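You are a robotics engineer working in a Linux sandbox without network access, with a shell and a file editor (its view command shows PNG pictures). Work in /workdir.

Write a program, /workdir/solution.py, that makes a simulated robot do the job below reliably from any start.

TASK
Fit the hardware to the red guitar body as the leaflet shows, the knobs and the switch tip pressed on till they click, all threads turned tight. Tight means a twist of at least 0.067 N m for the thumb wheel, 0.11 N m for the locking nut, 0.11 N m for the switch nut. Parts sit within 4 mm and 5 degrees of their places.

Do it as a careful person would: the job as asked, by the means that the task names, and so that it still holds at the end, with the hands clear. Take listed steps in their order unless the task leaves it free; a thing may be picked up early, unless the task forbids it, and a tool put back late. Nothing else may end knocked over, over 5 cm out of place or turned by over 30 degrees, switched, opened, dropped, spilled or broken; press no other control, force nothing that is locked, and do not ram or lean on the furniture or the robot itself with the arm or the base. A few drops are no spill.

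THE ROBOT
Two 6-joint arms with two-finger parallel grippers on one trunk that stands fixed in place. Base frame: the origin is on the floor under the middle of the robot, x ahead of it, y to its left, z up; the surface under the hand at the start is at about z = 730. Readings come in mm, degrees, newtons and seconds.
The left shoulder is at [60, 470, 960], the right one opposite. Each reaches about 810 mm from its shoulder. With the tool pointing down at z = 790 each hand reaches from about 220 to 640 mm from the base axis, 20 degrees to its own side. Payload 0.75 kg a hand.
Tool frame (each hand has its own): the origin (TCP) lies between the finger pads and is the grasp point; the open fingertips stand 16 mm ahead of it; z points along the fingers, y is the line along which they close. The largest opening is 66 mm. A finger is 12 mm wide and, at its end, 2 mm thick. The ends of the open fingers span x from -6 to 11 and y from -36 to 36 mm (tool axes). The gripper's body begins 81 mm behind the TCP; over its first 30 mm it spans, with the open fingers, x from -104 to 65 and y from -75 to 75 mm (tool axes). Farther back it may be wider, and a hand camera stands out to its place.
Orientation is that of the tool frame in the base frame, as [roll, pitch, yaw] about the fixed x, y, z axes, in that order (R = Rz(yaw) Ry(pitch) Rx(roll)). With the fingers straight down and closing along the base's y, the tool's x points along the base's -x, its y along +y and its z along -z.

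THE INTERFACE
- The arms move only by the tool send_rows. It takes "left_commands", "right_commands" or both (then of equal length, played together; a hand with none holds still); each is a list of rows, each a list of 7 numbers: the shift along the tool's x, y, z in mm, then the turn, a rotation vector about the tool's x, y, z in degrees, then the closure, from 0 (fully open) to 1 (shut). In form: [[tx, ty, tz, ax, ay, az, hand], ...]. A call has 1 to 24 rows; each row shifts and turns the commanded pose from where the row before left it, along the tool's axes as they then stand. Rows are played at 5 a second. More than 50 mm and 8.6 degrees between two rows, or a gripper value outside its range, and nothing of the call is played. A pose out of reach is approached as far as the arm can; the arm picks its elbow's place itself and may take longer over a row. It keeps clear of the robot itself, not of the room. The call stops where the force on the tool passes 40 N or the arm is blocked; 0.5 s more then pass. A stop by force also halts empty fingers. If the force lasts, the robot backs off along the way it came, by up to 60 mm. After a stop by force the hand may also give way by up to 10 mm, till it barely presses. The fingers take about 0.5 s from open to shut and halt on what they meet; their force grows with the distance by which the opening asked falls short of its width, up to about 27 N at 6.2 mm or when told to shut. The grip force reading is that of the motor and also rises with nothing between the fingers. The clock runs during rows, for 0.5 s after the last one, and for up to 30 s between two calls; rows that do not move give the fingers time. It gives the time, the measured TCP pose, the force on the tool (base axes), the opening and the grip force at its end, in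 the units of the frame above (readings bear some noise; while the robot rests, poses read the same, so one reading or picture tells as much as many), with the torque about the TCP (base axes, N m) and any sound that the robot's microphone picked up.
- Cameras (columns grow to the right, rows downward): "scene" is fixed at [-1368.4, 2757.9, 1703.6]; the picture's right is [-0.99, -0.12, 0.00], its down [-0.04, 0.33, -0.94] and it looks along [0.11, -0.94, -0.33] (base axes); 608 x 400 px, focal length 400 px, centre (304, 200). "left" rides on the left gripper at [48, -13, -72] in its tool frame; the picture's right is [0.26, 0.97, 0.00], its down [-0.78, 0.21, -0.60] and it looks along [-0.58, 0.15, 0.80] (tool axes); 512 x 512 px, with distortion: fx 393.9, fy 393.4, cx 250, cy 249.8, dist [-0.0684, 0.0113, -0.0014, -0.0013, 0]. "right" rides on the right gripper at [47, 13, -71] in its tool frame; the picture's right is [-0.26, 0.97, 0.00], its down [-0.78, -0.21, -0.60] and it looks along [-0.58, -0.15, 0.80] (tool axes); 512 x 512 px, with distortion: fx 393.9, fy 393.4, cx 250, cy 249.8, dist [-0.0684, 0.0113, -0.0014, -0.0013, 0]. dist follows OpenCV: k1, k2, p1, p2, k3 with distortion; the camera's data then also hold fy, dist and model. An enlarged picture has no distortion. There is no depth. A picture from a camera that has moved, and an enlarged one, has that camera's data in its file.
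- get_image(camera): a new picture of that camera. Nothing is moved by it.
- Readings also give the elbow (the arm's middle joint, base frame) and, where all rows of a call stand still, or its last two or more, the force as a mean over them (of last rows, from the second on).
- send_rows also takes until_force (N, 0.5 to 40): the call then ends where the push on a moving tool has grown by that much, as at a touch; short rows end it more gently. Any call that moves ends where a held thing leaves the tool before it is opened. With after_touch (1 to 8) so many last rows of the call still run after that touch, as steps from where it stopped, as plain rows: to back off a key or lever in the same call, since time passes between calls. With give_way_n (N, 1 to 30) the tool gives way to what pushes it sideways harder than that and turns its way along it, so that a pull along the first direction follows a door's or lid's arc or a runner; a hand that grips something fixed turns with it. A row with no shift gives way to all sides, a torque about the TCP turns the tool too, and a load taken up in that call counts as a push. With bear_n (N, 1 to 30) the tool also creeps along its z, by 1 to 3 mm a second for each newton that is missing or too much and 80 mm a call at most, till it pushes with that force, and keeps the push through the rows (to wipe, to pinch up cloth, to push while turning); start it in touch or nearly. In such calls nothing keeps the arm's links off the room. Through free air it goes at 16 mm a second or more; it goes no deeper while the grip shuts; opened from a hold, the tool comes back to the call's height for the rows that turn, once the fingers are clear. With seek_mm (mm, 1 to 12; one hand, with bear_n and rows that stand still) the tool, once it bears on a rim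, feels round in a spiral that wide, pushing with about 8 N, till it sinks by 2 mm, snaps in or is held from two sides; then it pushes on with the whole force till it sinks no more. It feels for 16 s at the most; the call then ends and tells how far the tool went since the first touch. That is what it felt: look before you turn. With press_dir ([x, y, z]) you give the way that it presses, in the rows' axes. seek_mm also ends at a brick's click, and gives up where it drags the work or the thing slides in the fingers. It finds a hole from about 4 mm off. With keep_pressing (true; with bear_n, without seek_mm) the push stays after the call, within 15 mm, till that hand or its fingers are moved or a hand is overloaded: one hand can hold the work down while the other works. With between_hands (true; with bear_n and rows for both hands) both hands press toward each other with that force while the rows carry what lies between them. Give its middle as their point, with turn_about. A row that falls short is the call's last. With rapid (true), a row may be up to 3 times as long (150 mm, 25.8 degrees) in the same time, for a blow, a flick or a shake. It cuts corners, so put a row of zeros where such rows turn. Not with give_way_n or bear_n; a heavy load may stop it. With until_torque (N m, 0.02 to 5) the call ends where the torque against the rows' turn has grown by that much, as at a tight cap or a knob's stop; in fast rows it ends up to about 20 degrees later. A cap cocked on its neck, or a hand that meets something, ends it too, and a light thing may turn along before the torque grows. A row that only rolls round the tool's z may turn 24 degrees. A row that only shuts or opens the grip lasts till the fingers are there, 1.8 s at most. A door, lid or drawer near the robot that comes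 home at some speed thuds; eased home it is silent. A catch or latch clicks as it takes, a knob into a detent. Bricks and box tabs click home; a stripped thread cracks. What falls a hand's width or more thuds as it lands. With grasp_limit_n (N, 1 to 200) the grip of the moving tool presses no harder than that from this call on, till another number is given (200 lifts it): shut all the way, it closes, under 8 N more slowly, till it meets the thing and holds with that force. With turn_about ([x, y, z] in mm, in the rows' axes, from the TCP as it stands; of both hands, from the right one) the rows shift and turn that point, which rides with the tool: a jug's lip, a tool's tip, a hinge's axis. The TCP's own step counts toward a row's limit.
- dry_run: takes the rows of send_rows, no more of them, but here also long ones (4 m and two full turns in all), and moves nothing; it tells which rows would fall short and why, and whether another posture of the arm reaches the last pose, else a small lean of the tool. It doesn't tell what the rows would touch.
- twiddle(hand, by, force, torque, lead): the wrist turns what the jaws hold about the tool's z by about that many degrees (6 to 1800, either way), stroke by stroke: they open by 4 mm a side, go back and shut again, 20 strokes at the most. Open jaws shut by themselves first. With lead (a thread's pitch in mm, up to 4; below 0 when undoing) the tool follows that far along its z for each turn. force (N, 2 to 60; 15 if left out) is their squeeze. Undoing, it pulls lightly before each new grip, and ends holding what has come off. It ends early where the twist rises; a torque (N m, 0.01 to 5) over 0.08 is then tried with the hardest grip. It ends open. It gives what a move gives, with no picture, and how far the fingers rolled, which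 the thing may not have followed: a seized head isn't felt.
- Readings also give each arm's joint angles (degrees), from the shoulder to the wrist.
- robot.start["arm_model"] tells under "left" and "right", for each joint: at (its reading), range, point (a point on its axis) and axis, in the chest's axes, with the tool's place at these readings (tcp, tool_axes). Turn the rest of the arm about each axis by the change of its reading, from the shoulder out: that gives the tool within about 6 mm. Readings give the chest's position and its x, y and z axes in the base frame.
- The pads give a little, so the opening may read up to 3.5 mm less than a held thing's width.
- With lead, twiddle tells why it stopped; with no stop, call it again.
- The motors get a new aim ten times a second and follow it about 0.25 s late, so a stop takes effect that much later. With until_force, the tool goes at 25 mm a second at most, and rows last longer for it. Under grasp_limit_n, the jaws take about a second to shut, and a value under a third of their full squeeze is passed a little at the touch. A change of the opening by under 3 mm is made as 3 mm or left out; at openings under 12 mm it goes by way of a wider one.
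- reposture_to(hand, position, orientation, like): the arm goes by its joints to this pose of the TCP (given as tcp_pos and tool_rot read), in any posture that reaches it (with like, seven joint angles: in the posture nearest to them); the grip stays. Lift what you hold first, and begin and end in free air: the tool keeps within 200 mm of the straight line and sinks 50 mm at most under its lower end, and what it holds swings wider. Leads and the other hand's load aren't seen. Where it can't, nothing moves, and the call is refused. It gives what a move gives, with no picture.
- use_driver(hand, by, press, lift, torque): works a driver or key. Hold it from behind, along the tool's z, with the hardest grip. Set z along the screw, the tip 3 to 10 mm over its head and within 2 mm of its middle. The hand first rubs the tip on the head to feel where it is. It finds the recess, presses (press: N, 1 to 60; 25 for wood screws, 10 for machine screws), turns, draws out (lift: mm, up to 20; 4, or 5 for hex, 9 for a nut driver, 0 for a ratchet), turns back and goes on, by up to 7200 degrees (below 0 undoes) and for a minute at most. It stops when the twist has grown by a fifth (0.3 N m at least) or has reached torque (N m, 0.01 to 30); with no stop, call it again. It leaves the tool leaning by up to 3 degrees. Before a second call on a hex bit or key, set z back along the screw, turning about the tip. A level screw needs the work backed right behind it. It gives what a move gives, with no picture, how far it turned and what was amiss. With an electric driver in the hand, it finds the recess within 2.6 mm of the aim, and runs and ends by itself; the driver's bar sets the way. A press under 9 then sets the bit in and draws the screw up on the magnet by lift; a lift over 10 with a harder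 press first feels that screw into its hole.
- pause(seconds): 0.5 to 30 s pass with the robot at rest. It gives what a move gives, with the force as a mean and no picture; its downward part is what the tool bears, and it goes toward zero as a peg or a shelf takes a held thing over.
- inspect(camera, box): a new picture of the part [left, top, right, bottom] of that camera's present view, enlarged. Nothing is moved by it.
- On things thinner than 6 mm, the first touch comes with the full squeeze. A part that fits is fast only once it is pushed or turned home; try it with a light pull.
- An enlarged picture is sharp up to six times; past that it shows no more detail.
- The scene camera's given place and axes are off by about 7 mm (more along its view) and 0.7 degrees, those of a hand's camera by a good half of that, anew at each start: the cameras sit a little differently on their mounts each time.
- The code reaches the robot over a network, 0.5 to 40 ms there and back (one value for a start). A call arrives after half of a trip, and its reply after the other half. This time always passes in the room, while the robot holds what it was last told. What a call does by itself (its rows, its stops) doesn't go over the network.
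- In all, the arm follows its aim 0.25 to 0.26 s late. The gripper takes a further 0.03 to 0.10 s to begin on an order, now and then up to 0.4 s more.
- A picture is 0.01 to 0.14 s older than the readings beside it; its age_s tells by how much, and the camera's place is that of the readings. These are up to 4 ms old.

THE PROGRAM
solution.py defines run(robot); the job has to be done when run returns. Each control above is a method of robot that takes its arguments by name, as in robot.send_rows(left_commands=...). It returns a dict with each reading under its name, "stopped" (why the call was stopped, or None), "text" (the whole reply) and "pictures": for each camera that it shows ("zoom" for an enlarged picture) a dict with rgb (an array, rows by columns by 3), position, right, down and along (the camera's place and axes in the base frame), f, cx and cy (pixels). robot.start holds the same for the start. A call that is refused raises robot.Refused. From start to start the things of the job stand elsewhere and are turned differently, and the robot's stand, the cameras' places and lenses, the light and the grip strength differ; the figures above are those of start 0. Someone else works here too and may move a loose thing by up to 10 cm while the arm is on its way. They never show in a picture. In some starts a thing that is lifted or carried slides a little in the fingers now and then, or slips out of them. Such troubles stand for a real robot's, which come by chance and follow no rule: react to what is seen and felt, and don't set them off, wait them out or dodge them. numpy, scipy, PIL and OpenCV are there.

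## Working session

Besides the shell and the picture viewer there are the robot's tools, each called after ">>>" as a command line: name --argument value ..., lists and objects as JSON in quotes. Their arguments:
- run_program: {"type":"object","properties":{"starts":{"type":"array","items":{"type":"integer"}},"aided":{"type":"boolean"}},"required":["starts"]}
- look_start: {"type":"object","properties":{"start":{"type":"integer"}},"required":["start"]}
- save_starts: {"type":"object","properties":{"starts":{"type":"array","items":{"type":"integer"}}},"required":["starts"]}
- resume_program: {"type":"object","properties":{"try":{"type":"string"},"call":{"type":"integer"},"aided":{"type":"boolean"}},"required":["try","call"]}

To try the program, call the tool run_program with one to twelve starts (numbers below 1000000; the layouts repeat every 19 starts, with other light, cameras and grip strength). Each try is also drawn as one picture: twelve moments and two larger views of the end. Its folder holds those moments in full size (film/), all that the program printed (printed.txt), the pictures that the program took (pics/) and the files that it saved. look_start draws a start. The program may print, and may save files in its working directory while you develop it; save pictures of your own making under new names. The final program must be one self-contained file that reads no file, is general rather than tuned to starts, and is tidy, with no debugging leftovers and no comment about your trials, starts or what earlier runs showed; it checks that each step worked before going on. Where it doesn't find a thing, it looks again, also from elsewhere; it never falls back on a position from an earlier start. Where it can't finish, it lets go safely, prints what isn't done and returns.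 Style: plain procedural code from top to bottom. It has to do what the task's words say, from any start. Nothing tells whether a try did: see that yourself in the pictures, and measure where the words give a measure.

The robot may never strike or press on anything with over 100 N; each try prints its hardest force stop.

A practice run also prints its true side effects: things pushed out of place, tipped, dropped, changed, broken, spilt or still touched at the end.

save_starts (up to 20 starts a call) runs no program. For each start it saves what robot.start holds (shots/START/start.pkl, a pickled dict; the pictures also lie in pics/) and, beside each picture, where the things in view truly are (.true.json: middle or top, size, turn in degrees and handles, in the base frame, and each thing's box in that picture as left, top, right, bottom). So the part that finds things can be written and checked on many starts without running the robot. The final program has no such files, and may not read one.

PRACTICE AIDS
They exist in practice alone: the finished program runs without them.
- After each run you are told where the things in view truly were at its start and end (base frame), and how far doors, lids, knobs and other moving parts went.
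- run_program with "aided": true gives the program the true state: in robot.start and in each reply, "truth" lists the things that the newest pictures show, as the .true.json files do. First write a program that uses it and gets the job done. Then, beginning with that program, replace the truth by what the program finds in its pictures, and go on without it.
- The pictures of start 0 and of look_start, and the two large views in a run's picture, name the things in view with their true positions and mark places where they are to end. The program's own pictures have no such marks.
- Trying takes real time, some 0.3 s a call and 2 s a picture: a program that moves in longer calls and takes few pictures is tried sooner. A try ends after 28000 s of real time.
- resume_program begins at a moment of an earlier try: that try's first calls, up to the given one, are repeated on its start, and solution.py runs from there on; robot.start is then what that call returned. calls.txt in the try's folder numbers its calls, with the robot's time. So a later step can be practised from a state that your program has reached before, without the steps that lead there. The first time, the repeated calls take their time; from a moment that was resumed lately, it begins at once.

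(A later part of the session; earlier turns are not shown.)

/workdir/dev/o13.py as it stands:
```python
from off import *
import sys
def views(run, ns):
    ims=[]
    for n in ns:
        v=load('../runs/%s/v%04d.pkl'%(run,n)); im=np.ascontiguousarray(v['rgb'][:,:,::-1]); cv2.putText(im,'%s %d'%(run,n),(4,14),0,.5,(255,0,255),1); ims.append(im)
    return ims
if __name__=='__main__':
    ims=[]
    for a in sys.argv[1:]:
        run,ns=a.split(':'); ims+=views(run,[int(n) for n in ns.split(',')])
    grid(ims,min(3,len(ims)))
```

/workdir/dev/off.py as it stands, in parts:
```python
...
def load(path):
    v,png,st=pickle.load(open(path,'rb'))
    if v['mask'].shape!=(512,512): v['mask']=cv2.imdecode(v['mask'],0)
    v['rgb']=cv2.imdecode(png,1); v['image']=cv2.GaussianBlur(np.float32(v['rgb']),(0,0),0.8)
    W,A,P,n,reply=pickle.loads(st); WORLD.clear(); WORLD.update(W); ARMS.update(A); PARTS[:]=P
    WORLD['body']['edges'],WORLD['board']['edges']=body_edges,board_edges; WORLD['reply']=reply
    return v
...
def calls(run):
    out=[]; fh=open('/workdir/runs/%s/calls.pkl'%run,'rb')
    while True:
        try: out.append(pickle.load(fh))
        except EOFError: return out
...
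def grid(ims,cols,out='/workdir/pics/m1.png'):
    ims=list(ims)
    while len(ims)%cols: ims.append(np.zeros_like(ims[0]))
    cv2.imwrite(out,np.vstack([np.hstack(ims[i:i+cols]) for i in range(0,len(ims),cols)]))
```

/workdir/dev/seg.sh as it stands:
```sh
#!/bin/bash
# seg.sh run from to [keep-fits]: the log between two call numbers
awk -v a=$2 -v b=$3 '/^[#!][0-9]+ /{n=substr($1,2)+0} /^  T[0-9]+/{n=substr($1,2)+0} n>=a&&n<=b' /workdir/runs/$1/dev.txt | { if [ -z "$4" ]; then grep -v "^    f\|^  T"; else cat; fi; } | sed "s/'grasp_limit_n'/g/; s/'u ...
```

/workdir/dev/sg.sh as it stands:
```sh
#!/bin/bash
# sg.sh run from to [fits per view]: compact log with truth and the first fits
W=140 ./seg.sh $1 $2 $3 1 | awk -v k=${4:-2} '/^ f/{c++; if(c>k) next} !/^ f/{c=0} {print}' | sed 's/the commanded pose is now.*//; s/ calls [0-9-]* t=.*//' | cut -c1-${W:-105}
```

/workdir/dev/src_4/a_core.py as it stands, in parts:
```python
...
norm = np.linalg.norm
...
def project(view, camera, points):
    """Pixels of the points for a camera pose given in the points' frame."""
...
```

```bash
cd /workdir/dev; python3 - <<'E'
import off
c=off.calls('058_start75')
for n,name,kw,r in c[:100]:
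    if name=='send_rows':
        hs=[h for h in('left','right') if h+'_commands' in kw]
        h=hs[0]
        print(n,h[0],len(kw[h+'_commands']),r[h+'_tcp_pos'],r[h+'_tool_rot'],r[h+'_joint angles'],(r['stopped'] or '')[:30])
E
```

```text
1 l 18 [347.5, -10.4, 946.8] [176.3, -2.5, 179.7] [59.0, 64.4, 0.0, 4.1, 0.3, 116.0, 58.7] stopped in row 18 (left hand):
2 l 1 [347.2, -10.0, 935.1] [175.1, -3.2, 179.7] [59.0, 64.6, 0.0, 6.1, 0.3, 115.2, 58.7] 
4 l 1 [347.5, -9.8, 938.6] [175.4, -3.0, 179.7] [59.0, 64.6, 0.0, 5.5, 0.3, 115.5, 58.7] 
6 l 1 [347.2, -10.0, 948.3] [176.4, -2.4, 179.6] [59.0, 65.0, 0.0, 2.6, 0.3, 116.7, 58.7] 
8 r 13 [290.4, -450.4, 938.6] [179.9, -0.1, -179.9] [4.8, -19.0, 0.0, 133.5, 0.2, 65.6, 4.5] 
9 r 1 [290.2, -450.4, 938.0] [179.9, -0.1, -179.9] [4.7, -19.0, 0.0, 133.7, 0.2, 65.4, 4.5] 
11 r 1 [290.0, -450.4, 937.8] [179.9, -0.1, -179.9] [4.7, -19.0, 0.0, 133.7, 0.2, 65.3, 4.5] 
13 r 1 [289.9, -450.4, 937.6] [179.9, -0.1, -179.9] [4.7, -19.0, 0.0, 133.8, 0.2, 65.3, 4.5] 
15 r 13 [433.6, -425.5, 958.0] [179.9, 0.0, -179.9] [6.7, 6.2, 0.0, 102.1, 0.2, 71.7, 6.5] 
17 r 12 [351.4, -394.2, 906.9] [176.6, -2.6, 175.7] [11.9, -1.8, 0.0, 123.1, 4.6, 60.4, 14.0] 
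19 r 17 [378.0, -398.2, 849.9] [176.4, 1.0, -129.3] [10.7, 9.0, 0.0, 122.3, 4.3, 50.4, -42.9] 
21 r 24 [372.9, -397.9, 850.6] [-179.6, -3.9, 118.7] [10.7, 8.2, 0.0, 123.3, 4.7, 50.3, 68.9] 
23 r 17 [421.1, -424.1, 849.0] [175.7, 12.1, 170.8] [6.8, 8.0, 0.0, 125.1, 1.4, 34.1, 14.4] 
25 l 18 [347.1, -8.3, 941.4] [175.6, -2.8, 179.7] [59.0, 65.9, 0.0, 2.1, 0.1, 117.3, 58.6] 
26 r 18 [467.0, -113.6, 962.1] [176.7, -2.6, -145.0] [39.9, 43.7, 0.0, 41.5, 3.5, 97.2, 5.3] 
28 l 18 [353.3, -3.0, 928.3] [173.9, -3.5, -177.7] [58.2, 66.7, 0.0, 3.3, 0.1, 117.0, 60.3] 
29 r 16 [510.3, -140.3, 892.0] [175.1, 1.2, -100.0] [34.7, 49.8, 0.0, 43.4, 4.3, 89.4, -45.6] 
31 l 18 [352.5, -4.0, 931.1] [174.4, -3.5, -178.6] [58.3, 66.7, 0.0, 2.7, 0.2, 117.2, 59.5] 
32 r 20 [480.0, -92.5, 892.5] [176.5, 6.4, -176.3] [42.4, 41.8, 0.0, 58.4, -1.2, 72.6, 38.7] 
34 r 18 [277.3, -340.5, 933.4] [177.0, -3.2, 173.0] [27.4, -13.7, 0.0, 130.0, 4.8, 64.7, 32.3] 
35 l 14 [350.8, -2.2, 920.9] [173.1, -4.2, -178.6] [58.3, 68.2, 0.0, 1.9, 0.2, 118.0, 59.5] 
37 l 12 [350.2, -0.9, 911.4] [172.0, -4.9, -178.5] [58.3, 68.5, 0.0, 3.3, 0.2, 117.6, 59.5] 
39 l 20 [350.4, -0.6, 908.0] [171.6, -5.0, -178.5] [58.3, 68.7, 0.0, 3.6, 0.1, 117.5, 59.5] 
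41 l 17 [350.5, 0.1, 902.9] [171.2, -5.1, -178.5] [58.3, 69.7, 0.0, 2.5, 0.0, 117.9, 59.4] 
43 l 18 [349.6, 2.2, 885.9] [169.4, -6.2, -178.4] [58.3, 70.3, 0.0, 5.0, 0.0, 117.0, 59.2] 
44 r 20 [499.1, -78.6, 866.8] [176.4, 16.9, 178.1] [45.0, 43.4, 0.0, 61.9, -11.1, 60.9, 50.6] 
45 r 9 [499.8, -78.3, 866.8] [176.4, 16.9, 178.0] [45.0, 43.5, 0.0, 61.7, -11.1, 60.9, 50.6] 
46 r 10 [499.9, -78.3, 866.9] [176.4, 16.9, 178.0] [45.0, 43.6, 0.0, 61.6, -11.1, 60.9, 50.6] 
47 r 14 [500.0, -78.2, 867.0] [176.4, 16.9, 178.0] [45.0, 43.6, 0.0, 61.6, -11.1, 61.0, 50.6] 
48 r 5 [499.6, -81.9, 914.3] [-179.5, 13.9, -179.2] [44.8, 44.6, 0.0, 49.9, -10.2, 76.0, 45.7] 
49 l 18 [366.8, 5.2, 928.7] [173.3, -1.7, -175.3] [57.2, 67.2, 0.0, 2.2, -1.8, 117.3, 61.0] 
50 r 15 [474.1, -95.3, 914.2] [-178.4, 7.2, -166.6] [43.9, 41.0, 0.0, 55.8, -5.1, 77.9, 31.4] stopped in row 6 (right hand):
52 l 18 [358.1, 0.2, 920.2] [172.4, -2.1, -176.5] [58.2, 67.8, 0.0, 2.7, -2.0, 117.2, 60.8] 
53 r 12 [511.6, -69.6, 897.5] [178.7, 14.7, -174.8] [44.2, 47.7, 0.0, 47.4, -8.5, 72.7, 40.5] 
54 r 10 [511.9, -69.4, 897.3] [178.7, 14.7, -174.8] [44.2, 47.8, 0.0, 47.3, -8.5, 72.7, 40.5] 
55 r 10 [512.0, -69.4, 897.2] [178.7, 14.7, -174.8] [44.2, 47.8, 0.0, 47.3, -8.5, 72.7, 40.5] 
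56 r 17 [512.2, -69.2, 897.1] [178.6, 14.7, -174.8] [44.2, 47.8, 0.0, 47.3, -8.5, 72.7, 40.5] 
57 r 6 [506.4, -72.1, 945.7] [-178.4, 11.8, -173.1] [44.5, 51.0, 0.0, 31.7, -8.4, 89.0, 37.3] 
58 l 18 [356.6, -5.6, 942.9] [174.5, 0.9, -176.7] [59.2, 65.8, 0.0, 2.0, -3.6, 116.6, 61.0] 
59 r 14 [488.0, -79.7, 930.5] [-177.5, 6.7, -164.3] [44.2, 48.1, 0.0, 39.4, -5.4, 87.8, 28.6] stopped in row 5 (right hand):
61 l 18 [347.4, -8.8, 928.9] [173.1, -0.4, -178.4] [60.0, 67.5, 0.0, 1.5, -3.2, 117.2, 60.2] 
62 r 12 [513.1, -65.3, 903.9] [-179.6, 13.1, -171.1] [44.3, 51.2, 0.0, 39.3, -8.0, 79.1, 36.3] 
63 r 10 [513.3, -65.3, 903.9] [-179.6, 13.1, -171.1] [44.4, 51.2, 0.0, 39.3, -8.1, 79.1, 36.3] 
64 r 10 [513.4, -65.3, 903.8] [-179.6, 13.1, -171.1] [44.4, 51.3, 0.0, 39.3, -8.1, 79.1, 36.3] 
65 r 18 [513.4, -65.2, 903.8] [-179.6, 13.2, -171.1] [44.4, 51.3, 0.0, 39.3, -8.1, 79.1, 36.3] 
66 r 6 [505.8, -78.7, 965.1] [-178.3, 11.6, -171.1] [44.0, 49.9, 0.0, 29.9, -8.1, 91.7, 34.4] 
67 l 18 [330.3, -12.2, 903.0] [170.2, -3.3, 178.7] [61.5, 69.6, 0.0, 2.8, -2.3, 117.8, 59.0] 
68 r 14 [484.2, -87.2, 968.6] [-178.7, 6.1, -162.2] [43.4, 45.9, 0.0, 36.2, -3.8, 93.0, 25.2] stopped in row 6 (right hand):
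70 l 18 [298.3, -29.1, 904.6] [170.6, -3.5, 173.7] [65.1, 69.8, 0.0, 1.9, -2.1, 118.1, 57.6] 
71 r 13 [529.4, -39.3, 872.9] [176.3, 19.2, -178.9] [45.8, 55.5, 0.0, 38.2, -11.3, 70.2, 46.4] 
72 r 9 [530.7, -38.5, 873.2] [176.1, 19.4, -179.0] [45.8, 55.8, 0.0, 37.7, -11.3, 70.2, 46.4] 
73 r 9 [530.8, -38.5, 873.1] [176.1, 19.4, -179.0] [45.8, 55.8, 0.0, 37.7, -11.3, 70.2, 46.4] 
74 r 13 [530.9, -38.5, 873.0] [176.1, 19.4, -179.0] [45.8, 55.8, 0.0, 37.6, -11.3, 70.2, 46.4] 
75 r 6 [525.3, -52.7, 933.4] [177.9, 18.3, -179.0] [45.4, 53.0, 0.0, 31.2, -11.3, 81.2, 44.4] 
76 l 18 [300.9, -26.9, 899.7] [170.0, -3.7, 173.6] [64.9, 70.2, 0.0, 2.3, -2.3, 117.9, 57.3] 
77 r 15 [445.7, -90.2, 1031.2] [175.4, 7.3, -142.0] [43.1, 34.7, 0.0, 44.6, 3.9, 93.1, 5.3] 
79 l 18 [300.2, -26.8, 898.1] [169.7, -3.7, 173.6] [65.0, 70.4, 0.0, 2.2, -2.5, 118.1, 57.3] 
80 r 15 [538.4, -37.7, 860.9] [176.0, 20.6, 177.9] [45.9, 58.3, 0.0, 35.4, -13.1, 69.8, 49.9] 
81 r 8 [538.7, -37.4, 861.1] [175.8, 20.6, 177.8] [45.9, 58.3, 0.0, 35.4, -13.1, 69.6, 50.0] 
82 r 9 [538.8, -37.4, 861.1] [175.8, 20.7, 177.8] [45.9, 58.3, 0.0, 35.4, -13.1, 69.6, 50.0] 
83 r 12 [538.8, -37.3, 861.1] [175.8, 20.7, 177.8] [45.9, 58.3, 0.0, 35.4, -13.1, 69.6, 50.0] 
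84 r 6 [531.1, -47.4, 921.1] [177.2, 19.5, 178.5] [45.7, 55.1, 0.0, 29.8, -12.3, 79.8, 47.2] 
85 l 18 [300.2, -22.7, 871.7] [167.0, -5.3, 174.3] [64.8, 71.3, 0.0, 6.1, -2.4, 116.5, 57.7] 
86 r 15 [454.9, -90.5, 1020.5] [175.1, 7.1, -142.0] [42.3, 36.5, 0.0, 43.5, 4.3, 92.6, 4.5] 
88 l 18 [299.1, -16.0, 884.8] [165.9, -5.6, 174.4] [64.7, 71.3, 0.0, 3.7, -2.8, 119.9, 57.3] stopped in row 18 (left hand):
89 r 15 [536.5, -36.4, 840.4] [175.6, 20.6, 178.3] [46.0, 58.6, 0.0, 38.8, -13.1, 65.7, 50.5] 
90 r 8 [536.6, -36.7, 839.6] [175.6, 20.6, 178.3] [46.0, 58.6, 0.0, 39.1, -13.1, 65.6, 50.5] 
91 r 9 [536.4, -36.8, 839.4] [175.6, 20.5, 178.3] [46.0, 58.5, 0.0, 39.1, -13.1, 65.6, 50.5] 
92 r 8 [536.4, -36.9, 839.2] [175.7, 20.5, 178.3] [46.0, 58.5, 0.0, 39.2, -13.1, 65.6, 50.5] 
93 r 6 [533.8, -45.7, 897.9] [177.5, 19.2, 178.8] [45.6, 56.9, 0.0, 30.8, -12.4, 77.4, 47.5] 
94 l 18 [296.6, -8.1, 864.6] [162.7, -7.9, 174.7] [64.5, 72.3, 0.0, 6.3, -2.6, 120.3, 57.1] stopped in row 18 (left hand):
95 r 15 [459.7, -81.8, 986.7] [175.4, 6.0, -142.4] [42.7, 39.5, 0.0, 44.6, 4.1, 89.6, 5.0] 
97 l 18 [297.5, 327.1, 931.7] [-179.2, -0.1, 176.6] [30.5, -9.8, 0.0, 126.4, 0.9, 63.1, 26.7] 
98 r 15 [535.8, -38.8, 825.3] [175.6, 20.5, 177.7] [45.9, 58.8, 0.0, 41.2, -13.5, 63.4, 51.6] 
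99 r 8 [536.6, -37.0, 807.8] [175.5, 20.8, 177.9] [46.0, 60.4, 0.0, 41.7, -13.9, 61.2, 52.1] 
100 r 8 [535.2, -38.3, 797.0] [176.0, 20.3, 178.3] [46.0, 61.3, 0.0, 41.8, -13.8, 60.7, 52.0] 
101 r 8 [536.1, -38.7, 786.4] [175.8, 20.9, 178.0] [46.0, 61.9, 0.0, 42.9, -14.5, 58.7, 53.0] 
102 r 5 [529.9, -39.7, 780.9] [176.0, 18.4, 178.0] [45.8, 62.4, 0.0, 42.3, -12.3, 60.4, 51.8] 
103 r 10 [526.6, -41.3, 781.5] [176.4, 15.8, 173.4] [45.8, 64.3, 0.0, 37.8, -11.1, 65.6, 55.3] 
104 r 4 [509.2, -45.2, 781.9] [176.4, 11.9, 172.3] [45.8, 61.6, 0.0, 42.5, -8.0, 66.0, 55.7] 
105 r 4 [488.5, -48.2, 782.3] [177.1, 6.9, 172.1] [45.8, 59.9, 0.0, 45.3, -4.1, 68.5, 54.8] 
106 r 3 [469.2, -49.7, 782.8] [178.4, 1.7, 172.5] [45.9, 59.6, 0.0, 45.6, -0.4, 72.6, 53.4] 
107 r 3 [453.4, -51.1, 783.3] [178.7, -2.1, 172.5] [45.9, 58.6, 0.0, 47.4, 2.6, 74.2, 52.7] 
108 r 3 [431.2, -51.2, 784.5] [179.9, -7.8, 172.8] [46.2, 58.5, 0.0, 47.6, 6.5, 78.6, 51.8] 
109 r 1 [427.8, -50.7, 784.7] [-179.8, -8.4, 173.1] [46.4, 58.6, 0.0, 47.5, 6.8, 79.2, 51.6] 
110 r 9 [429.1, -55.6, 835.5] [-177.3, -10.1, 172.9] [46.0, 57.7, 0.0, 39.5, 6.4, 91.0, 52.5] 
111 r 16 [365.4, -104.1, 940.0] [175.1, 7.3, -138.2] [48.5, 20.5, 0.0, 85.4, 4.4, 66.4, 4.9] 
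113 r 14 [445.0, 38.3, 847.0] [175.2, 16.7, -158.9] [54.4, 56.4, 0.0, 41.0, -5.5, 66.0, 34.1] 
114 r 8 [446.5, 39.3, 820.9] [175.6, 16.9, -159.2] [54.5, 58.7, 0.0, 41.6, -6.2, 63.3, 35.0] 
115 r 8 [445.9, 39.2, 825.2] [174.9, 17.2, -159.1] [54.4, 57.5, 0.0, 43.1, -5.8, 62.4, 34.7] 
116 r 8 [446.6, 39.5, 802.3] [175.2, 17.3, -159.5] [54.5, 59.5, 0.0, 43.7, -6.4, 59.9, 35.6] 
117 r 3 [441.7, 35.8, 795.9] [175.3, 14.9, -159.7] [54.3, 60.2, 0.0, 43.1, -4.9, 61.8, 35.1] 
118 r 7 [433.2, 30.9, 796.3] [175.9, 11.6, -161.6] [54.4, 60.7, 0.0, 41.5, -3.7, 66.1, 36.7] 
119 r 4 [410.1, 23.9, 796.9] [176.3, 6.4, -161.4] [54.9, 59.0, 0.0, 44.2, -0.8, 69.5, 36.3] 
120 r 3 [383.7, 16.9, 796.7] [177.6, 1.4, -160.1] [56.0, 57.6, 0.0, 46.7, 1.2, 73.2, 35.7] 
121 r 6 [385.6, 14.2, 845.6] [179.5, -1.2, -160.1] [55.7, 58.4, 0.0, 35.6, 1.1, 86.7, 35.7] 
122 r 14 [327.7, -120.6, 943.5] [175.1, 8.5, -136.2] [50.8, 13.0, 0.0, 96.2, 4.4, 61.9, 4.7] 
124 r 14 [412.6, -84.1, 832.7] [177.7, -11.9, -163.1] [44.7, 49.3, 0.0, 56.6, 7.6, 83.7, 26.5] 
125 r 8 [413.3, -83.3, 804.1] [177.9, -11.6, -163.6] [44.8, 51.6, 0.0, 57.8, 7.5, 80.0, 26.6] 
126 r 8 [413.3, -82.4, 788.3] [177.9, -11.7, -163.6] [44.9, 53.2, 0.0, 57.9, 7.5, 78.3, 26.5] 
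```

```bash
cd /workdir/dev; cat off.py | head -60; python3 - <<'E'
import off, numpy as np
np.set_printoptions(precision=1,suppress=True,linewidth=200)
c=off.calls('058_start75')
for k in (0,):
    n,name,kw,r=c[k]
    print(n); print(np.array(kw['left_commands'])); print(r['text'] if 'text' in r else r)
for n,name,kw,r in c:
    if n in (25,97): print(n); print(np.array(kw['left_commands'])[:6])
E
head -5 ../runs/058_start75/calls.txt | cut -c1-400; ls ../shots | head -30
```

```text
# offline helpers: load the sources and a saved view
import glob,pickle,cv2,numpy as np
src="".join(open(f).read() for f in sorted(glob.glob('/workdir/dev/src/[a-y]_*.py')))
dlog=print; exec(src)
np.set_printoptions(precision=2,suppress=True,linewidth=200)
def load(path):
    v,png,st=pickle.load(open(path,'rb'))
    if v['mask'].shape!=(512,512): v['mask']=cv2.imdecode(v['mask'],0)
    v['rgb']=cv2.imdecode(png,1); v['image']=cv2.GaussianBlur(np.float32(v['rgb']),(0,0),0.8)
    W,A,P,n,reply=pickle.loads(st); WORLD.clear(); WORLD.update(W); ARMS.update(A); PARTS[:]=P
    WORLD['body']['edges'],WORLD['board']['edges']=body_edges,board_edges; WORLD['reply']=reply
    return v
def draw(view,model,pose,scale=1,box=None):
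    C=inv(pose)@view['camera']; E=model(C[:3,3]); E=E[in_sight(view,C,E[:,:3])]
    im=np.ascontiguousarray(view['rgb'][:,:,::-1]); x0=y0=0
    if box is not None: x0,y0,x1,y1=box; im=im[y0:y1,x0:x1]
    im=cv2.resize(im,None,fx=scale,fy=scale,interpolation=cv2.INTER_CUBIC)
    if len(E):
        u,n=edge_normals(view,C,E); d,ok=nearest_edges(view,E,u,n,2); ok&=np.abs(d)<1.2
        for q,k in zip((u-[x0,y0]+.5)*scale-.5,ok): cv2.circle(im,(int(q[0]*16),int(q[1]*16)),16,(0,220,0) if k else (255,0,255),-1,cv2.LINE_AA,4)
    return im
def calls(run):
    out=[]; fh=open('/workdir/runs/%s/calls.pkl'%run,'rb')
    while True:
        try: out.append(pickle.load(fh))
        except EOFError: return out
def plot(x,y,title='',c=None,lines=False,size=(400,300)):
    im=np.full((size[1],size[0],3),255,np.uint8); x,y=np.asarray(x,float),np.asarray(y,float)
    lo=np.array([x.min(),y.min()]); sp=np.array([np.ptp(x),np.ptp(y)])+1e-9
    f=lambda a,b:(int(35+(a-lo[0])/sp[0]*(size[0]-45)),int(size[1]-20-(b-lo[1])/sp[1]*(size[1]-40)))
    for k in (0,1):
        st=10**np.floor(np.log10(sp[k]/3)); st*=1 if sp[k]/st<8 else 2 if sp[k]/st<16 else 5
        for t in np.arange(np.ceil(lo[k]/st),(lo[k]+sp[k])/st)*st:
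            p=f(t,lo[1]) if k==0 else f(lo[0],t); q=f(t,lo[1]+sp[1]) if k==0 else f(lo[0]+sp[0],t)
            cv2.line(im,p,q,(220,)*3); cv2.putText(im,'%g'%round(t,4),(p[0]-8,p[1]+14) if k==0 else (1,p[1]+4),0,.35,(0,0,0))
    c=np.arange(len(x)) if c is None else np.asarray(c,float); col=cv2.applyColorMap(np.uint8(255*(c-c.min())/(np.ptp(c)+1e-9))[:,None],cv2.COLORMAP_JET)[:,0]
    for i in range(len(x)):
        cv2.circle(im,f(x[i],y[i]),2,tuple(map(int,col[i])),-1)
        if lines and i: cv2.line(im,f(x[i-1],y[i-1]),f(x[i],y[i]),(150,)*3)
    cv2.putText(im,title,(40,13),0,.45,(0,0,0)); return im
def grid(ims,cols,out='/workdir/pics/m1.png'):
    ims=list(ims)
    while len(ims)%cols: ims.append(np.zeros_like(ims[0]))
    cv2.imwrite(out,np.vstack([np.hstack(ims[i:i+cols]) for i in range(0,len(ims),cols)]))
1
[[ 0.  -0.   6.  -0.5  0.3 -0.   0. ]
 [ 5.3  8.8  0.6  0.  -0.   0.   0. ]
 [ 5.4 39.  -0.9  0.2 -0.2 -0.2  0. ]
 [ 6.5 38.1 -1.1  0.3 -0.1 -0.   0. ]
 [ 6.5 38.1 -1.6  0.3 -0.1 -0.   0. ]
 [ 6.4 38.  -1.8  0.3 -0.1 -0.   0. ]
 [ 6.4 38.  -1.9  0.3 -0.1 -0.   0. ]
 [ 6.3 38.  -2.1  0.3 -0.1 -0.   0. ]
 [ 6.3 37.9 -2.2  0.3 -0.1 -0.   0. ]
 [ 6.3 38.  -8.   1.  -1.   0.1  0. ]
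 [ 6.3 37.9 -2.4  0.1 -0.2 -0.   0. ]
 [-2.3  3.2  0.  -0.   0.1 -0.2  0. ]
 [ 2.  -4.7 13.5 -0.3  0.6  0.1  0. ]
 [ 0.1  0.   7.2 -0.  -0.   0.   0. ]
 [ 0.   0.   4.8 -0.  -0.   0.1  0. ]
 [ 0.   0.   2.6 -0.  -0.  -0.   0. ]
 [ 0.   0.   1.  -0.  -0.  -0.   0. ]
 [ 0.   0.   0.  -0.  -0.   0.   0. ]]
time_s: 4.8
left_tcp_pos: [347.5, -10.4, 946.8]
left_tool_rot: [176.3, -2.5, 179.7]
left_wrist_force: [2.8, -4.3, 3.3]
left_moment: [-0.04, -0.11, 0.03]
left_opening: 65.9
left_finger_force: 0.0
left_joint angles: [59.0, 64.4, 0.0, 4.1, 0.3, 116.0, 58.7]
left_elbow: [213.0, 216.0, 1036.3]
right_tcp_pos: [385.1, -435.1, 1055.5]
right_tool_rot: [180.0, -0.9, -180.0]
right_wrist_force: [1.3, -0.2, -0.1]
right_moment: [0.02, 0.02, 0.02]
right_opening: 65.9
right_finger_force: 0.1
right_joint angles: [6.1, -5.6, 0.0, 97.4, 0.1, 89.1, 6.0]
right_elbow: [90.1, -467.0, 1264.0]
left joints allow a turn about the tool's z of: [230.0, -110.0]
chest position: [0.1, -0.1, 960.1]
chest axes: [[1.0, 0.0, 0.0], [0.0, 1.0, 0.0], [0.0, 0.0, 1.0]]
stops so far: 1
stopped in row 18 (left hand): the arm was blocked; the commanded pose is now the measured one
25
[[ 0.2 -0.   6.8 -0.5  0.4 -0.   0. ]
 [ 4.2  7.   0.7 -0.  -0.   0.   0. ]
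 [ 5.  38.1  1.9  0.4 -0.4 -0.2  0. ]
 [ 6.3 37.1  1.6  0.4 -0.3 -0.   0. ]
 [ 6.2 37.1  1.   0.5 -0.3 -0.   0. ]
 [ 6.2 37.   0.7  0.5 -0.3 -0.   0. ]]
97
[[-0.5 -0.8  5.9 -0.6  0.3  0.   0. ]
 [ 3.8  7.   2.9 -0.1 -0.1  0.2  0. ]
 [ 4.6 38.5  2.4  2.  -0.8 -0.5  0. ]
 [ 5.  38.   0.6  2.  -0.9 -0.4  0. ]
 [ 4.8 38.  -0.9  2.  -0.9 -0.4  0. ]
 [ 4.5 37.9 -2.2  2.  -0.9 -0.4  0. ]]
1 4.8 s send_rows
2 5.7 s send_rows
3 5.7 s get_image
4 6.8 s send_rows
5 6.8 s get_image
0
1
10
11
12
13
14
15
16
17
18
2
3
4
5
6
7
8
9
```

>>> save_starts --starts '[75,37,56,94]'

```text
shots/75: start.pkl, pics/000_scene.true.json, pics/000_right.true.json, pics/000_left.true.json
shots/37: start.pkl, pics/000_scene.true.json, pics/000_right.true.json, pics/000_left.true.json
shots/56: start.pkl, pics/000_scene.true.json, pics/000_right.true.json, pics/000_left.true.json
shots/94: start.pkl, pics/000_scene.true.json, pics/000_right.true.json, pics/000_left.true.json
```

```bash
cd /workdir/dev; python3 - <<'E'
import pickle,glob,os,off,numpy as np
for d in sorted(glob.glob('../shots/*'),key=lambda s:int(s.split('/')[-1])):
    s=pickle.load(open(d+'/start.pkl','rb'))
    print(d.split('/')[-1],s['left_tcp_pos'],s['left_joint angles'][3],s['right_tcp_pos'],s['right_joint angles'][3])
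for r in sorted(glob.glob('../runs/05[2-8]_*')):
    run=r.split('/')[-1]
    try: c=off.calls(run)
    except Exception as e: continue
    lo=[(min(x[3][h+'_joint angles'][3] for x in c), min(c,key=lambda x:x[3][h+'_joint angles'][3])[0]) for h in('left','right')]
    if min(lo)[0]<14: print(run,lo)
E
```

```text
0 [285.8, -29.1, 983.9] 32.7 [297.4, -447.5, 1040.9] 116.0
1 [284.0, -43.0, 957.2] 31.0 [289.9, -366.6, 1068.3] 108.7
2 [351.7, -2.3, 982.0] 25.8 [269.4, -366.7, 989.6] 125.5
3 [284.4, -43.2, 977.5] 20.1 [264.9, -399.6, 982.6] 129.3
4 [351.8, -17.6, 957.8] 16.6 [369.7, -451.7, 1036.2] 104.1
5 [285.4, -37.2, 957.6] 35.2 [354.2, -456.9, 1032.7] 107.8
6 [286.7, -24.9, 982.5] 36.4 [343.4, -466.5, 1025.9] 111.0
7 [285.8, -30.1, 957.2] 40.2 [302.3, -325.1, 1013.8] 113.2
8 [285.8, -26.7, 957.6] 42.3 [336.7, -356.2, 1024.1] 108.4
9 [286.4, -19.3, 957.8] 46.4 [331.0, -463.2, 1001.2] 117.3
10 [287.0, -17.6, 989.7] 39.2 [323.6, -330.3, 1001.0] 112.2
11 [286.9, -17.3, 957.8] 47.4 [304.9, -344.0, 1020.7] 113.3
12 [284.9, -31.5, 957.6] 39.4 [331.2, -411.5, 1070.1] 104.1
13 [351.3, -13.6, 957.8] 24.9 [383.6, -432.4, 1058.6] 97.0
14 [286.9, -20.5, 991.3] 36.7 [391.0, -440.1, 1034.1] 100.0
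15 [350.9, -18.8, 957.4] 15.3 [331.5, -334.5, 1065.5] 100.2
16 [285.7, -25.9, 958.1] 42.8 [320.2, -337.6, 989.8] 115.1
17 [285.7, -29.5, 957.3] 40.7 [310.7, -328.5, 1073.5] 101.6
18 [351.6, 0.1, 958.2] 36.9 [321.5, -491.9, 1032.9] 113.5
37 [282.8, -49.7, 958.4] 23.9 [320.3, -483.2, 1032.3] 113.9
56 [284.1, -40.3, 958.1] 33.3 [362.4, -424.9, 1020.7] 107.7
75 [350.2, -20.3, 940.1] 10.6 [385.1, -435.1, 1055.5] 97.3
94 [351.5, -3.1, 957.7] 34.8 [386.0, -454.8, 1075.3] 93.7
058_start75 [(1.5, 61), (29.6, 67)]
```

```bash
cd /workdir/dev; ./sg.sh 058_start81 1003 1021 | cut -c1-260; rm -f ../pics/m1.png; python3 o13.py 058_start81:1008,1010,1013,1015,1017,1019; cat o21.py | head -30
```

```text
#1003 1578s r [600.7 -357.2 771.0] F[2.8 1.0 2.6] o66.0/0.0 
 settle 3.0 True 1 [-0.16 0.19 0.3 1.22 0.6 -1.42] [ 601. -357. 770.] 553
 T1004 [599.0 -358.0 749.0] y-92.0 t0 | [595.0 -458.0 749.0] y-92.0 t0 |
 f1004 ring 137 0.85 [-0.03 -0.05 0.02 0.13 0.04 0. ] [ 598.41 -356.86 745.65] -2.3
 f1004 ring 137 0.88 [-0.35 -0.1 0.01 0.09 0.05 0.13] [ 598.37 -356.86 745.78] -2.3
#1005 1580s r [601.5 -358.3 762.2] F[3.3 1.5 2.8] o66.0/0.0 
 settle 0.9 True 1 [-0.15 -0.02 -0.27 0.5 -0.51 0.35] [ 601. -357. 763.] 553
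 T1006 [599.0 -358.0 749.0] y-92.0 t0 | [595.0 -458.0 749.0] y-92.0 t0 |
 f1006 ring 137 0.76 [-0.03 -0.11 0.05 0.19 0.01 0. ] [ 598.6 -356.86 745.65] -2.2
 f1006 ring 136 0.83 [-0.3 -0.3 0.07 0.12 0.03 0.15] [ 598.53 -356.84 745.8 ] -2.2
#1007 1581s r [600.8 -358.6 761.1] F[-3.4 -1.4 0.9] o66.0/0.2 
#1008 1582s {g: 200} r [600.8 -358.6 761.1] F[-5.9 -1.8 1.4] o45.8/26.7 
#1009 1584s r [599.8 -357.8 791.9] F[0.0 0.4 -4.3] o45.8/27.3 
 T1010 [598.0 -358.0 780.0] y-92.0 t1 | [595.0 -458.0 749.0] y-92.0 t0 |
 f1010 ring 124 0.70 [-0.31 -0.48 0.05 -0.06 0.03 0.08] [ 597.24 -356.81 776.61] -2.2
 f1010 ring 124 0.75 [-0.21 -0.32 0.01 -0.13 0.07 0.29] [ 597.17 -356.77 776.82] -2.2
 in tool [ 1.7 0.04 15.43] [ 0.66 0.46 -57.29]
= pick right pickup ring -> True
!1011 1587s r [475.4 -220.3 881.4] F[-2.7 -1.5 -0.4] o0.0/21.7 row 8 the held thing left the tool; 
= seat right pickup ring -> False
#1012 1590s r [405.2 -262.0 983.6] F[1.8 0.2 3.4] o65.8/0.0 
 T1013 [509.0 -283.0 761.0] y-132.0 t89 | [595.0 -458.0 749.0] y-92.0 t0 |
 f1013 body 222 0.94 [ 0.06 0.03 0.13 -0.47 -0.24 0.45] [352.85 -53.75 777.67] 10.0
 f1013 ring 70 0.46 [ 0.42 0.41 0.53 1.3 -3.33 -2.87] [363.04 -99.19 775.01] 10.2
#1014 1595s r [412.3 -238.5 980.1] F[1.1 0.7 2.9] o65.8/0.1 
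 T1015 [509.0 -283.0 761.0] y-132.0 t89 |
 f1015 body 324 0.91 [-0.02 -0.01 0.02 0.02 -0.04 0.39] [352.87 -53.79 777.61] 10.0
 f1015 ring 54 0.30 [ 0.7 -0.27 -0.54 -0.05 -3.15 -2.09] [361.7 -99.28 775.77] 9.2
#1016 1600s r [428.8 -267.0 929.9] F[2.4 1.5 3.7] o65.8/0.1 
 T1017 [509.0 -283.0 761.0] y-132.0 t89 | [595.0 -458.0 749.0] y-92.0 t0 |
 f1017 body 18 0.89 [ 0.02 0. -0.25 1.05 0.17 0.11] [353.88 -53.44 777.35] 9.7
 f1017 ring 0 0.00 [0. 0. 0. 0. 0. 0.] [361.99 -95.85 777.54] 9.5
#1018 1604s r [468.6 -259.2 913.0] F[1.5 0.8 4.1] o65.8/0.1 
 T1019 [509.0 -283.0 761.0] y-132.0 t89 |
 f1019 body 41 0.93 [-0.02 -0.03 0.17 -0.51 0.22 -0.17] [353.35 -53.31 777.06] 9.9
 f1019 ring 0 0.00 [-0. -0. -0. 0. 0. -0.] [361.59 -95.69 777.3 ] 9.7
#1020 1608s r [321.5 -288.1 983.4] F[0.6 1.4 3.1] o65.8/0.2 
 T1021 [509.0 -283.0 761.0] y-132.0 t89 | [595.0 -458.0 749.0] y-92.0 t0 |
 f1021 body 123 0.91 [-0.07 -0. -0.04 -0.39 -0.37 0.17] [353.02 -53.75 777.4 ] 9.9
 f1021 ring 30 0.30 [ 0.16 -0.12 0.66 0.67 -3.34 -2.83] [362.51 -99.33 774.87] 10.3
= find_part pickup ring -> False
= set_upright pickup ring -> False
= install pickup ring -> False
from off import *
import sys
# zoom on a named thing: run:n,n:name
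ims=[]
for a in sys.argv[1:]:
    run,ns,name=a.split(':')
    for n in ns.split(','):
        v=load('../runs/%s/v%04d.pkl'%(run,int(n)))
        T=[t for t in v['truth'] if name in t['name']]
        if not T: continue
        t=max(T,key=lambda t:t.get('tilt') or 0); p=np.array(t['centre'])
        c=project(v,v['camera'],p); h=int(min((max(t['size'])*0.5+16)*394/norm(p-v['camera'][:3,3]),255)); c=np.clip(c,h,512-h).astype(int)
        im=cv2.resize(v['rgb'][c[1]-h:c[1]+h,c[0]-h:c[0]+h,::-1],(384,384),interpolation=cv2.INTER_CUBIC); cv2.putText(im,'%s %s t%s'%(run[4:],n,t.get('tilt')),(4,14),0,.5,(255,0,255),1); ims.append(im)
grid(ims,min(4,len(ims)))Traceback (most recent call last):
  File "/workdir/dev/o13.py", line 11, in <module>
    run,ns=a.split(':'); ims+=views(run,[int(n) for n in ns.split(',')])
                              ~~~~~^^^^^^^^^^^^^^^^^^^^^^^^^^^^^^^^^^^^^
  File "/workdir/dev/o13.py", line 6, in views
    v=load('../runs/%s/v%04d.pkl'%(run,n)); im=np.ascontiguousarray(v['rgb'][:,:,::-1]); cv2.putText(im,'%s %d'%(run,n),(4,14),0,.5,(255,0,255),1); ims.append(im)
  File "/workdir/dev/off.py", line 7, in load
    v,png,st=pickle.load(open(path,'rb'))
                         ~~~~^^^^^^^^^^^
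FileNotFoundError: [Errno 2] No such file or directory: '../runs/058_start81/v1008.pkl'
```

View /workdir/pics/m1.png

```text
The path /workdir/pics/m1.png does not exist. Please provide a valid path.
```

```bash
cd /workdir/dev; rm -f ../pics/m1.png; python3 o21.py 058_start81:1013,1015,1017,1019:"pickup ring"
```

```text
(no output)
```

View /workdir/pics/m1.png

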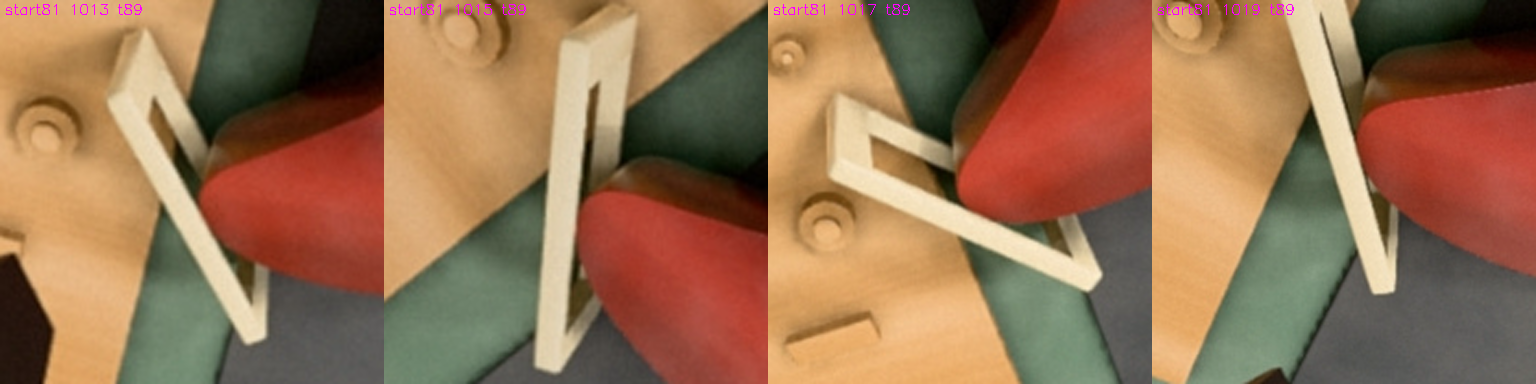

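```bash
cd /workdir/dev; cat t25.py | head -30; for r in $(ls ../runs | cut -c1-3 | sort -u | tail -22); do python3 summ.py $r 2>/dev/null | grep SLIP | python3 -c "
import sys,re
for l in sys.stdin:
    print(l.split()[0], [m for m in re.findall(r'(\d+:\w+(?: FAIL)?)\[[^\]]*SLIP', l)])
"; done; ls ../runs | wc -l
```

```text
import sys,glob,re,numpy as np
# slips and slides
for d in sorted(sum([glob.glob('../runs/%s*'%a) for a in sys.argv[1:]],[])):
    try: L=open(d+'/dev.txt').read().split('\n')
    except: continue
    idx=None; hist=[]; n=0; out=[]
    for k,l in enumerate(L):
        if l.startswith('== checkpoint i'): idx=int(l.split()[2][1:]); hist=[]
        m=re.match(r'[#!](\d+) ',l)
        if m: n=int(m.group(1))
        m=re.match(r'  T(\d+)',l)
        if m: n=int(m.group(1))
        if l.startswith('= pick') or l.startswith('= put_down'): 
            if l.startswith('= put_down'): hist=[]
        m=re.match(r'\s+in tool \[(.*?)\] \[(.*?)\]',l)
        if m:
            p=np.array(m.group(1).split(),float); a=np.array(m.group(2).split(),float)
            if hist and (np.abs(p-hist[-1][0]).max()>2 or np.abs(a-hist[-1][1]).max()>5): out.append('i%s@%d slide %s %s'%(idx,n,(p-hist[-1][0]).round(1),(a-hist[-1][1])[:2].round()))
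            hist.append((p,a))
        if l.startswith('!') and 'left the tool' in l:
            nxt=[x for x in L[k:k+30] if x.startswith('  T') and '[' in x]
            out.append('i%s@%d SLIP %s last %s -> %s'%(idx,n,re.search(r'row \d+',l).group(0),hist[-1][0] if hist else None,nxt[0].strip()[:70] if nxt else ''))
            hist=[]
    if out: print(d[8:]); [print('    ',o) for o in out[:4]]
044_start9 ['3:tail']
048_start5 ['2:brg']
050_start2 ['3:tail']
051_start12 ['8:wsh']
053_start12 ['4:lnut']
053_start14 ['2:brg FAIL']
053_start19 ['4:lnut FAIL']
053_start24 ['6:opu']
053_start27 ['5:lnut FAIL']
054_start41 ['4:lnut']
055_start45 []
055_start53 []
056_start27 ['2:brg', '6:opu']
056_start45 ['7:cpu FAIL']
056_start53 ['6:opu']
056_start55 ['2:brg']
056_start59 ['2:brg', '3:tail', '9:ring']
056_start61 ['4:lnut']
058_start45 ['7:cpu']
058_start73 ['2:brg']
058_start76 ['7:cpu']
058_start77 ['2:brg']
058_start81 ['9:ring FAIL']
149
```

```bash
cd /workdir/dev; python3 t25.py 04 05 | grep -B1 SLIP | grep -v '^--' | grep -v slide | cut -c1-190
```

```text
044_start9
     i3@305 SLIP row 7 last [ 7.02  0.12 18.94] -> T307 [333.0, 18.0, 789.0] y-88.0 t1 |
048_start5
     i2@283 SLIP row 8 last None -> T284 [343.0, 74.0, 784.0] y-141.0 t1 |
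050_start2
     i3@346 SLIP row 4 last [ 6.55 -0.07 17.7 ] -> T348 [709.0, 402.0, 737.0] y-104.0 t0 |
051_start12
     i8@240 SLIP row 2 last [ 2.17 -0.26 13.09] -> T243 [298.0, -149.0, 778.0] y-41.0 t1 |
     i8@259 SLIP row 6 last [ 5.270e+00 -1.000e-02  1.558e+01] -> T261 [276.0, -152.0, 778.0] y-4.0 t1 |
053_start12
     i4@542 SLIP row 1 last [ 1.3  -0.11 21.01] -> 
053_start14
     i2@291 SLIP row 8 last None -> T292 [640.0, 263.0, 736.0] y93.0 t90 |
053_start19
     i4@508 SLIP row 8 last [ 1.25 -0.16 22.17] -> T509 [375.0, -7.0, 802.0] y-63.0 t1 |
     i4@522 SLIP row 2 last [ 6.85  0.08 22.06] -> T524 [375.0, -15.0, 802.0] y-62.0 t1 |
     i4@536 SLIP row 4 last [ 1.19  0.34 18.87] -> T538 [376.0, -22.0, 802.0] y-55.0 t1 |
053_start24
     i6@675 SLIP row 4 last [ 6.21 -0.08 31.76] -> T677 [333.0, 64.0, 790.0] y-34.0 t1 |
053_start27
     i5@516 SLIP row 12 last [ 1.7  -0.1  26.24] -> T518 [414.0, -246.0, 774.0] y-79.0 t91 |
     i5@531 SLIP row 4 last [ 4.01  0.21 21.34] -> T533 [378.0, -4.0, 800.0] y-61.0 t1 |
     i5@542 SLIP row 8 last None -> T543 [375.0, -8.0, 800.0] y-61.0 t1 |
     i5@558 SLIP row 8 last [ 2.45  0.   21.27] -> T559 [375.0, -12.0, 800.0] y-61.0 t1 |
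054_start41
     i4@406 SLIP row 4 last [ 1.92  0.28 18.69] -> T408 [394.0, 4.0, 807.0] y-53.0 t1 |
055_start45
     i2@141 SLIP row 8 last None -> T142 [339.0, 69.0, 784.0] y-140.0 t1 |
055_start53
     i3@273 SLIP row 5 last [ 2.45  0.22 21.27] -> T280 [364.0, 78.0, 786.0] y-138.0 t1 |
056_start27
     i2@302 SLIP row 8 last None -> T303 [346.0, 61.0, 784.0] y-35.0 t1 |
     i6@678 SLIP row 4 last [ 5.85 -0.07 31.52] -> T680 [330.0, 56.0, 790.0] y-31.0 t1 |
056_start45
     i7@735 SLIP row 5 last [ 3.13 -0.06 32.37] -> T737 [337.0, 405.0, 742.0] y138.0 t180 |
056_start53
     i6@680 SLIP row 8 last None -> T681 [340.0, 69.0, 790.0] y-30.0 t1 |
056_start55
     i2@300 SLIP row 12 last [4.820e+00 1.000e-02 1.727e+01] -> T302 [348.0, -22.0, 787.0] y42.0 t92 |
056_start59
     i2@283 SLIP row 8 last None -> T284 [699.0, 253.0, 736.0] y-62.0 t0 |
     i3@425 SLIP row 8 last None -> T426 [348.0, 60.0, 786.0] y-34.0 t1 |
056_start61
     i4@555 SLIP row 1 last [-0.1  -0.13 18.48] -> T560 [382.0, -6.0, 801.0] y-31.0 t1 |
058_start45
     i7@751 SLIP row 8 last None -> T752 [344.0, 65.0, 790.0] y-35.0 t1 |
058_start73
     i2@292 SLIP row 8 last None -> T293 [562.0, 289.0, 736.0] y120.0 t90 |
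     i7@733 SLIP row 8 last None -> T734 [359.0, 239.0, 742.0] y-64.0 t0 |
058_start77
     i2@307 SLIP row 6 last [ 4.15 -0.08 20.1 ] -> T309 [350.0, 31.0, 784.0] y-46.0 t1 |
```

```bash
cd /workdir/dev; ls ../runs/053_start27/v05[12]*; rm -f ../pics/m1.png; python3 - <<'E'
from off import *
ims=[]
import glob
for n in (518,520,522,524):
    try: v=load('../runs/053_start27/v%04d.pkl'%n)
    except Exception as e: print(n,e); continue
    T=[t for t in v['truth'] if 'locking' in t['name']]
    print(n,T)
    for t in T:
        p=np.array(t['centre']); c=project(v,v['camera'],p); h=int(28*394/norm(p-v['camera'][:3,3])); c=np.clip(c,h,512-h).astype(int)
        ims.append(cv2.resize(v['rgb'][c[1]-h:c[1]+h,c[0]-h:c[0]+h,::-1],(300,300),interpolation=cv2.INTER_CUBIC))
grid(ims,4)
E
```

```text
../runs/053_start27/v0511.pkl
../runs/053_start27/v0515.pkl
../runs/053_start27/v0518.pkl
../runs/053_start27/v0520.pkl
../runs/053_start27/v0522.pkl
../runs/053_start27/v0524.pkl
../runs/053_start27/v0526.pkl
518 [{'name': 'locking nut', 'centre': [414.0, -246.0, 774.0], 'size': [17.0, 17.0, 14.0], 'yaw': -79.0, 'tilt': 91, 'foot_top_z': [764.0, 784.0]}]
520 [{'name': 'locking nut', 'centre': [388.0, 0.0, 801.0], 'size': [17.0, 17.0, 14.0], 'yaw': -63.0, 'tilt': 1, 'foot_top_z': [794.0, 808.0]}, {'name': 'locking nut', 'centre': [414.0, -246.0, 774.0], 'size': [17.0, 17.0, 14.0], 'yaw': -79.0, 'tilt': 91, 'foot_top_z': [764.0, 784.0]}]
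522 [{'name': 'locking nut', 'centre': [388.0, 0.0, 801.0], 'size': [17.0, 17.0, 14.0], 'yaw': -63.0, 'tilt': 1, 'foot_top_z': [794.0, 808.0]}]
524 [{'name': 'locking nut', 'centre': [388.0, 0.0, 801.0], 'size': [17.0, 17.0, 14.0], 'yaw': -63.0, 'tilt': 1, 'foot_top_z': [794.0, 808.0]}]
```

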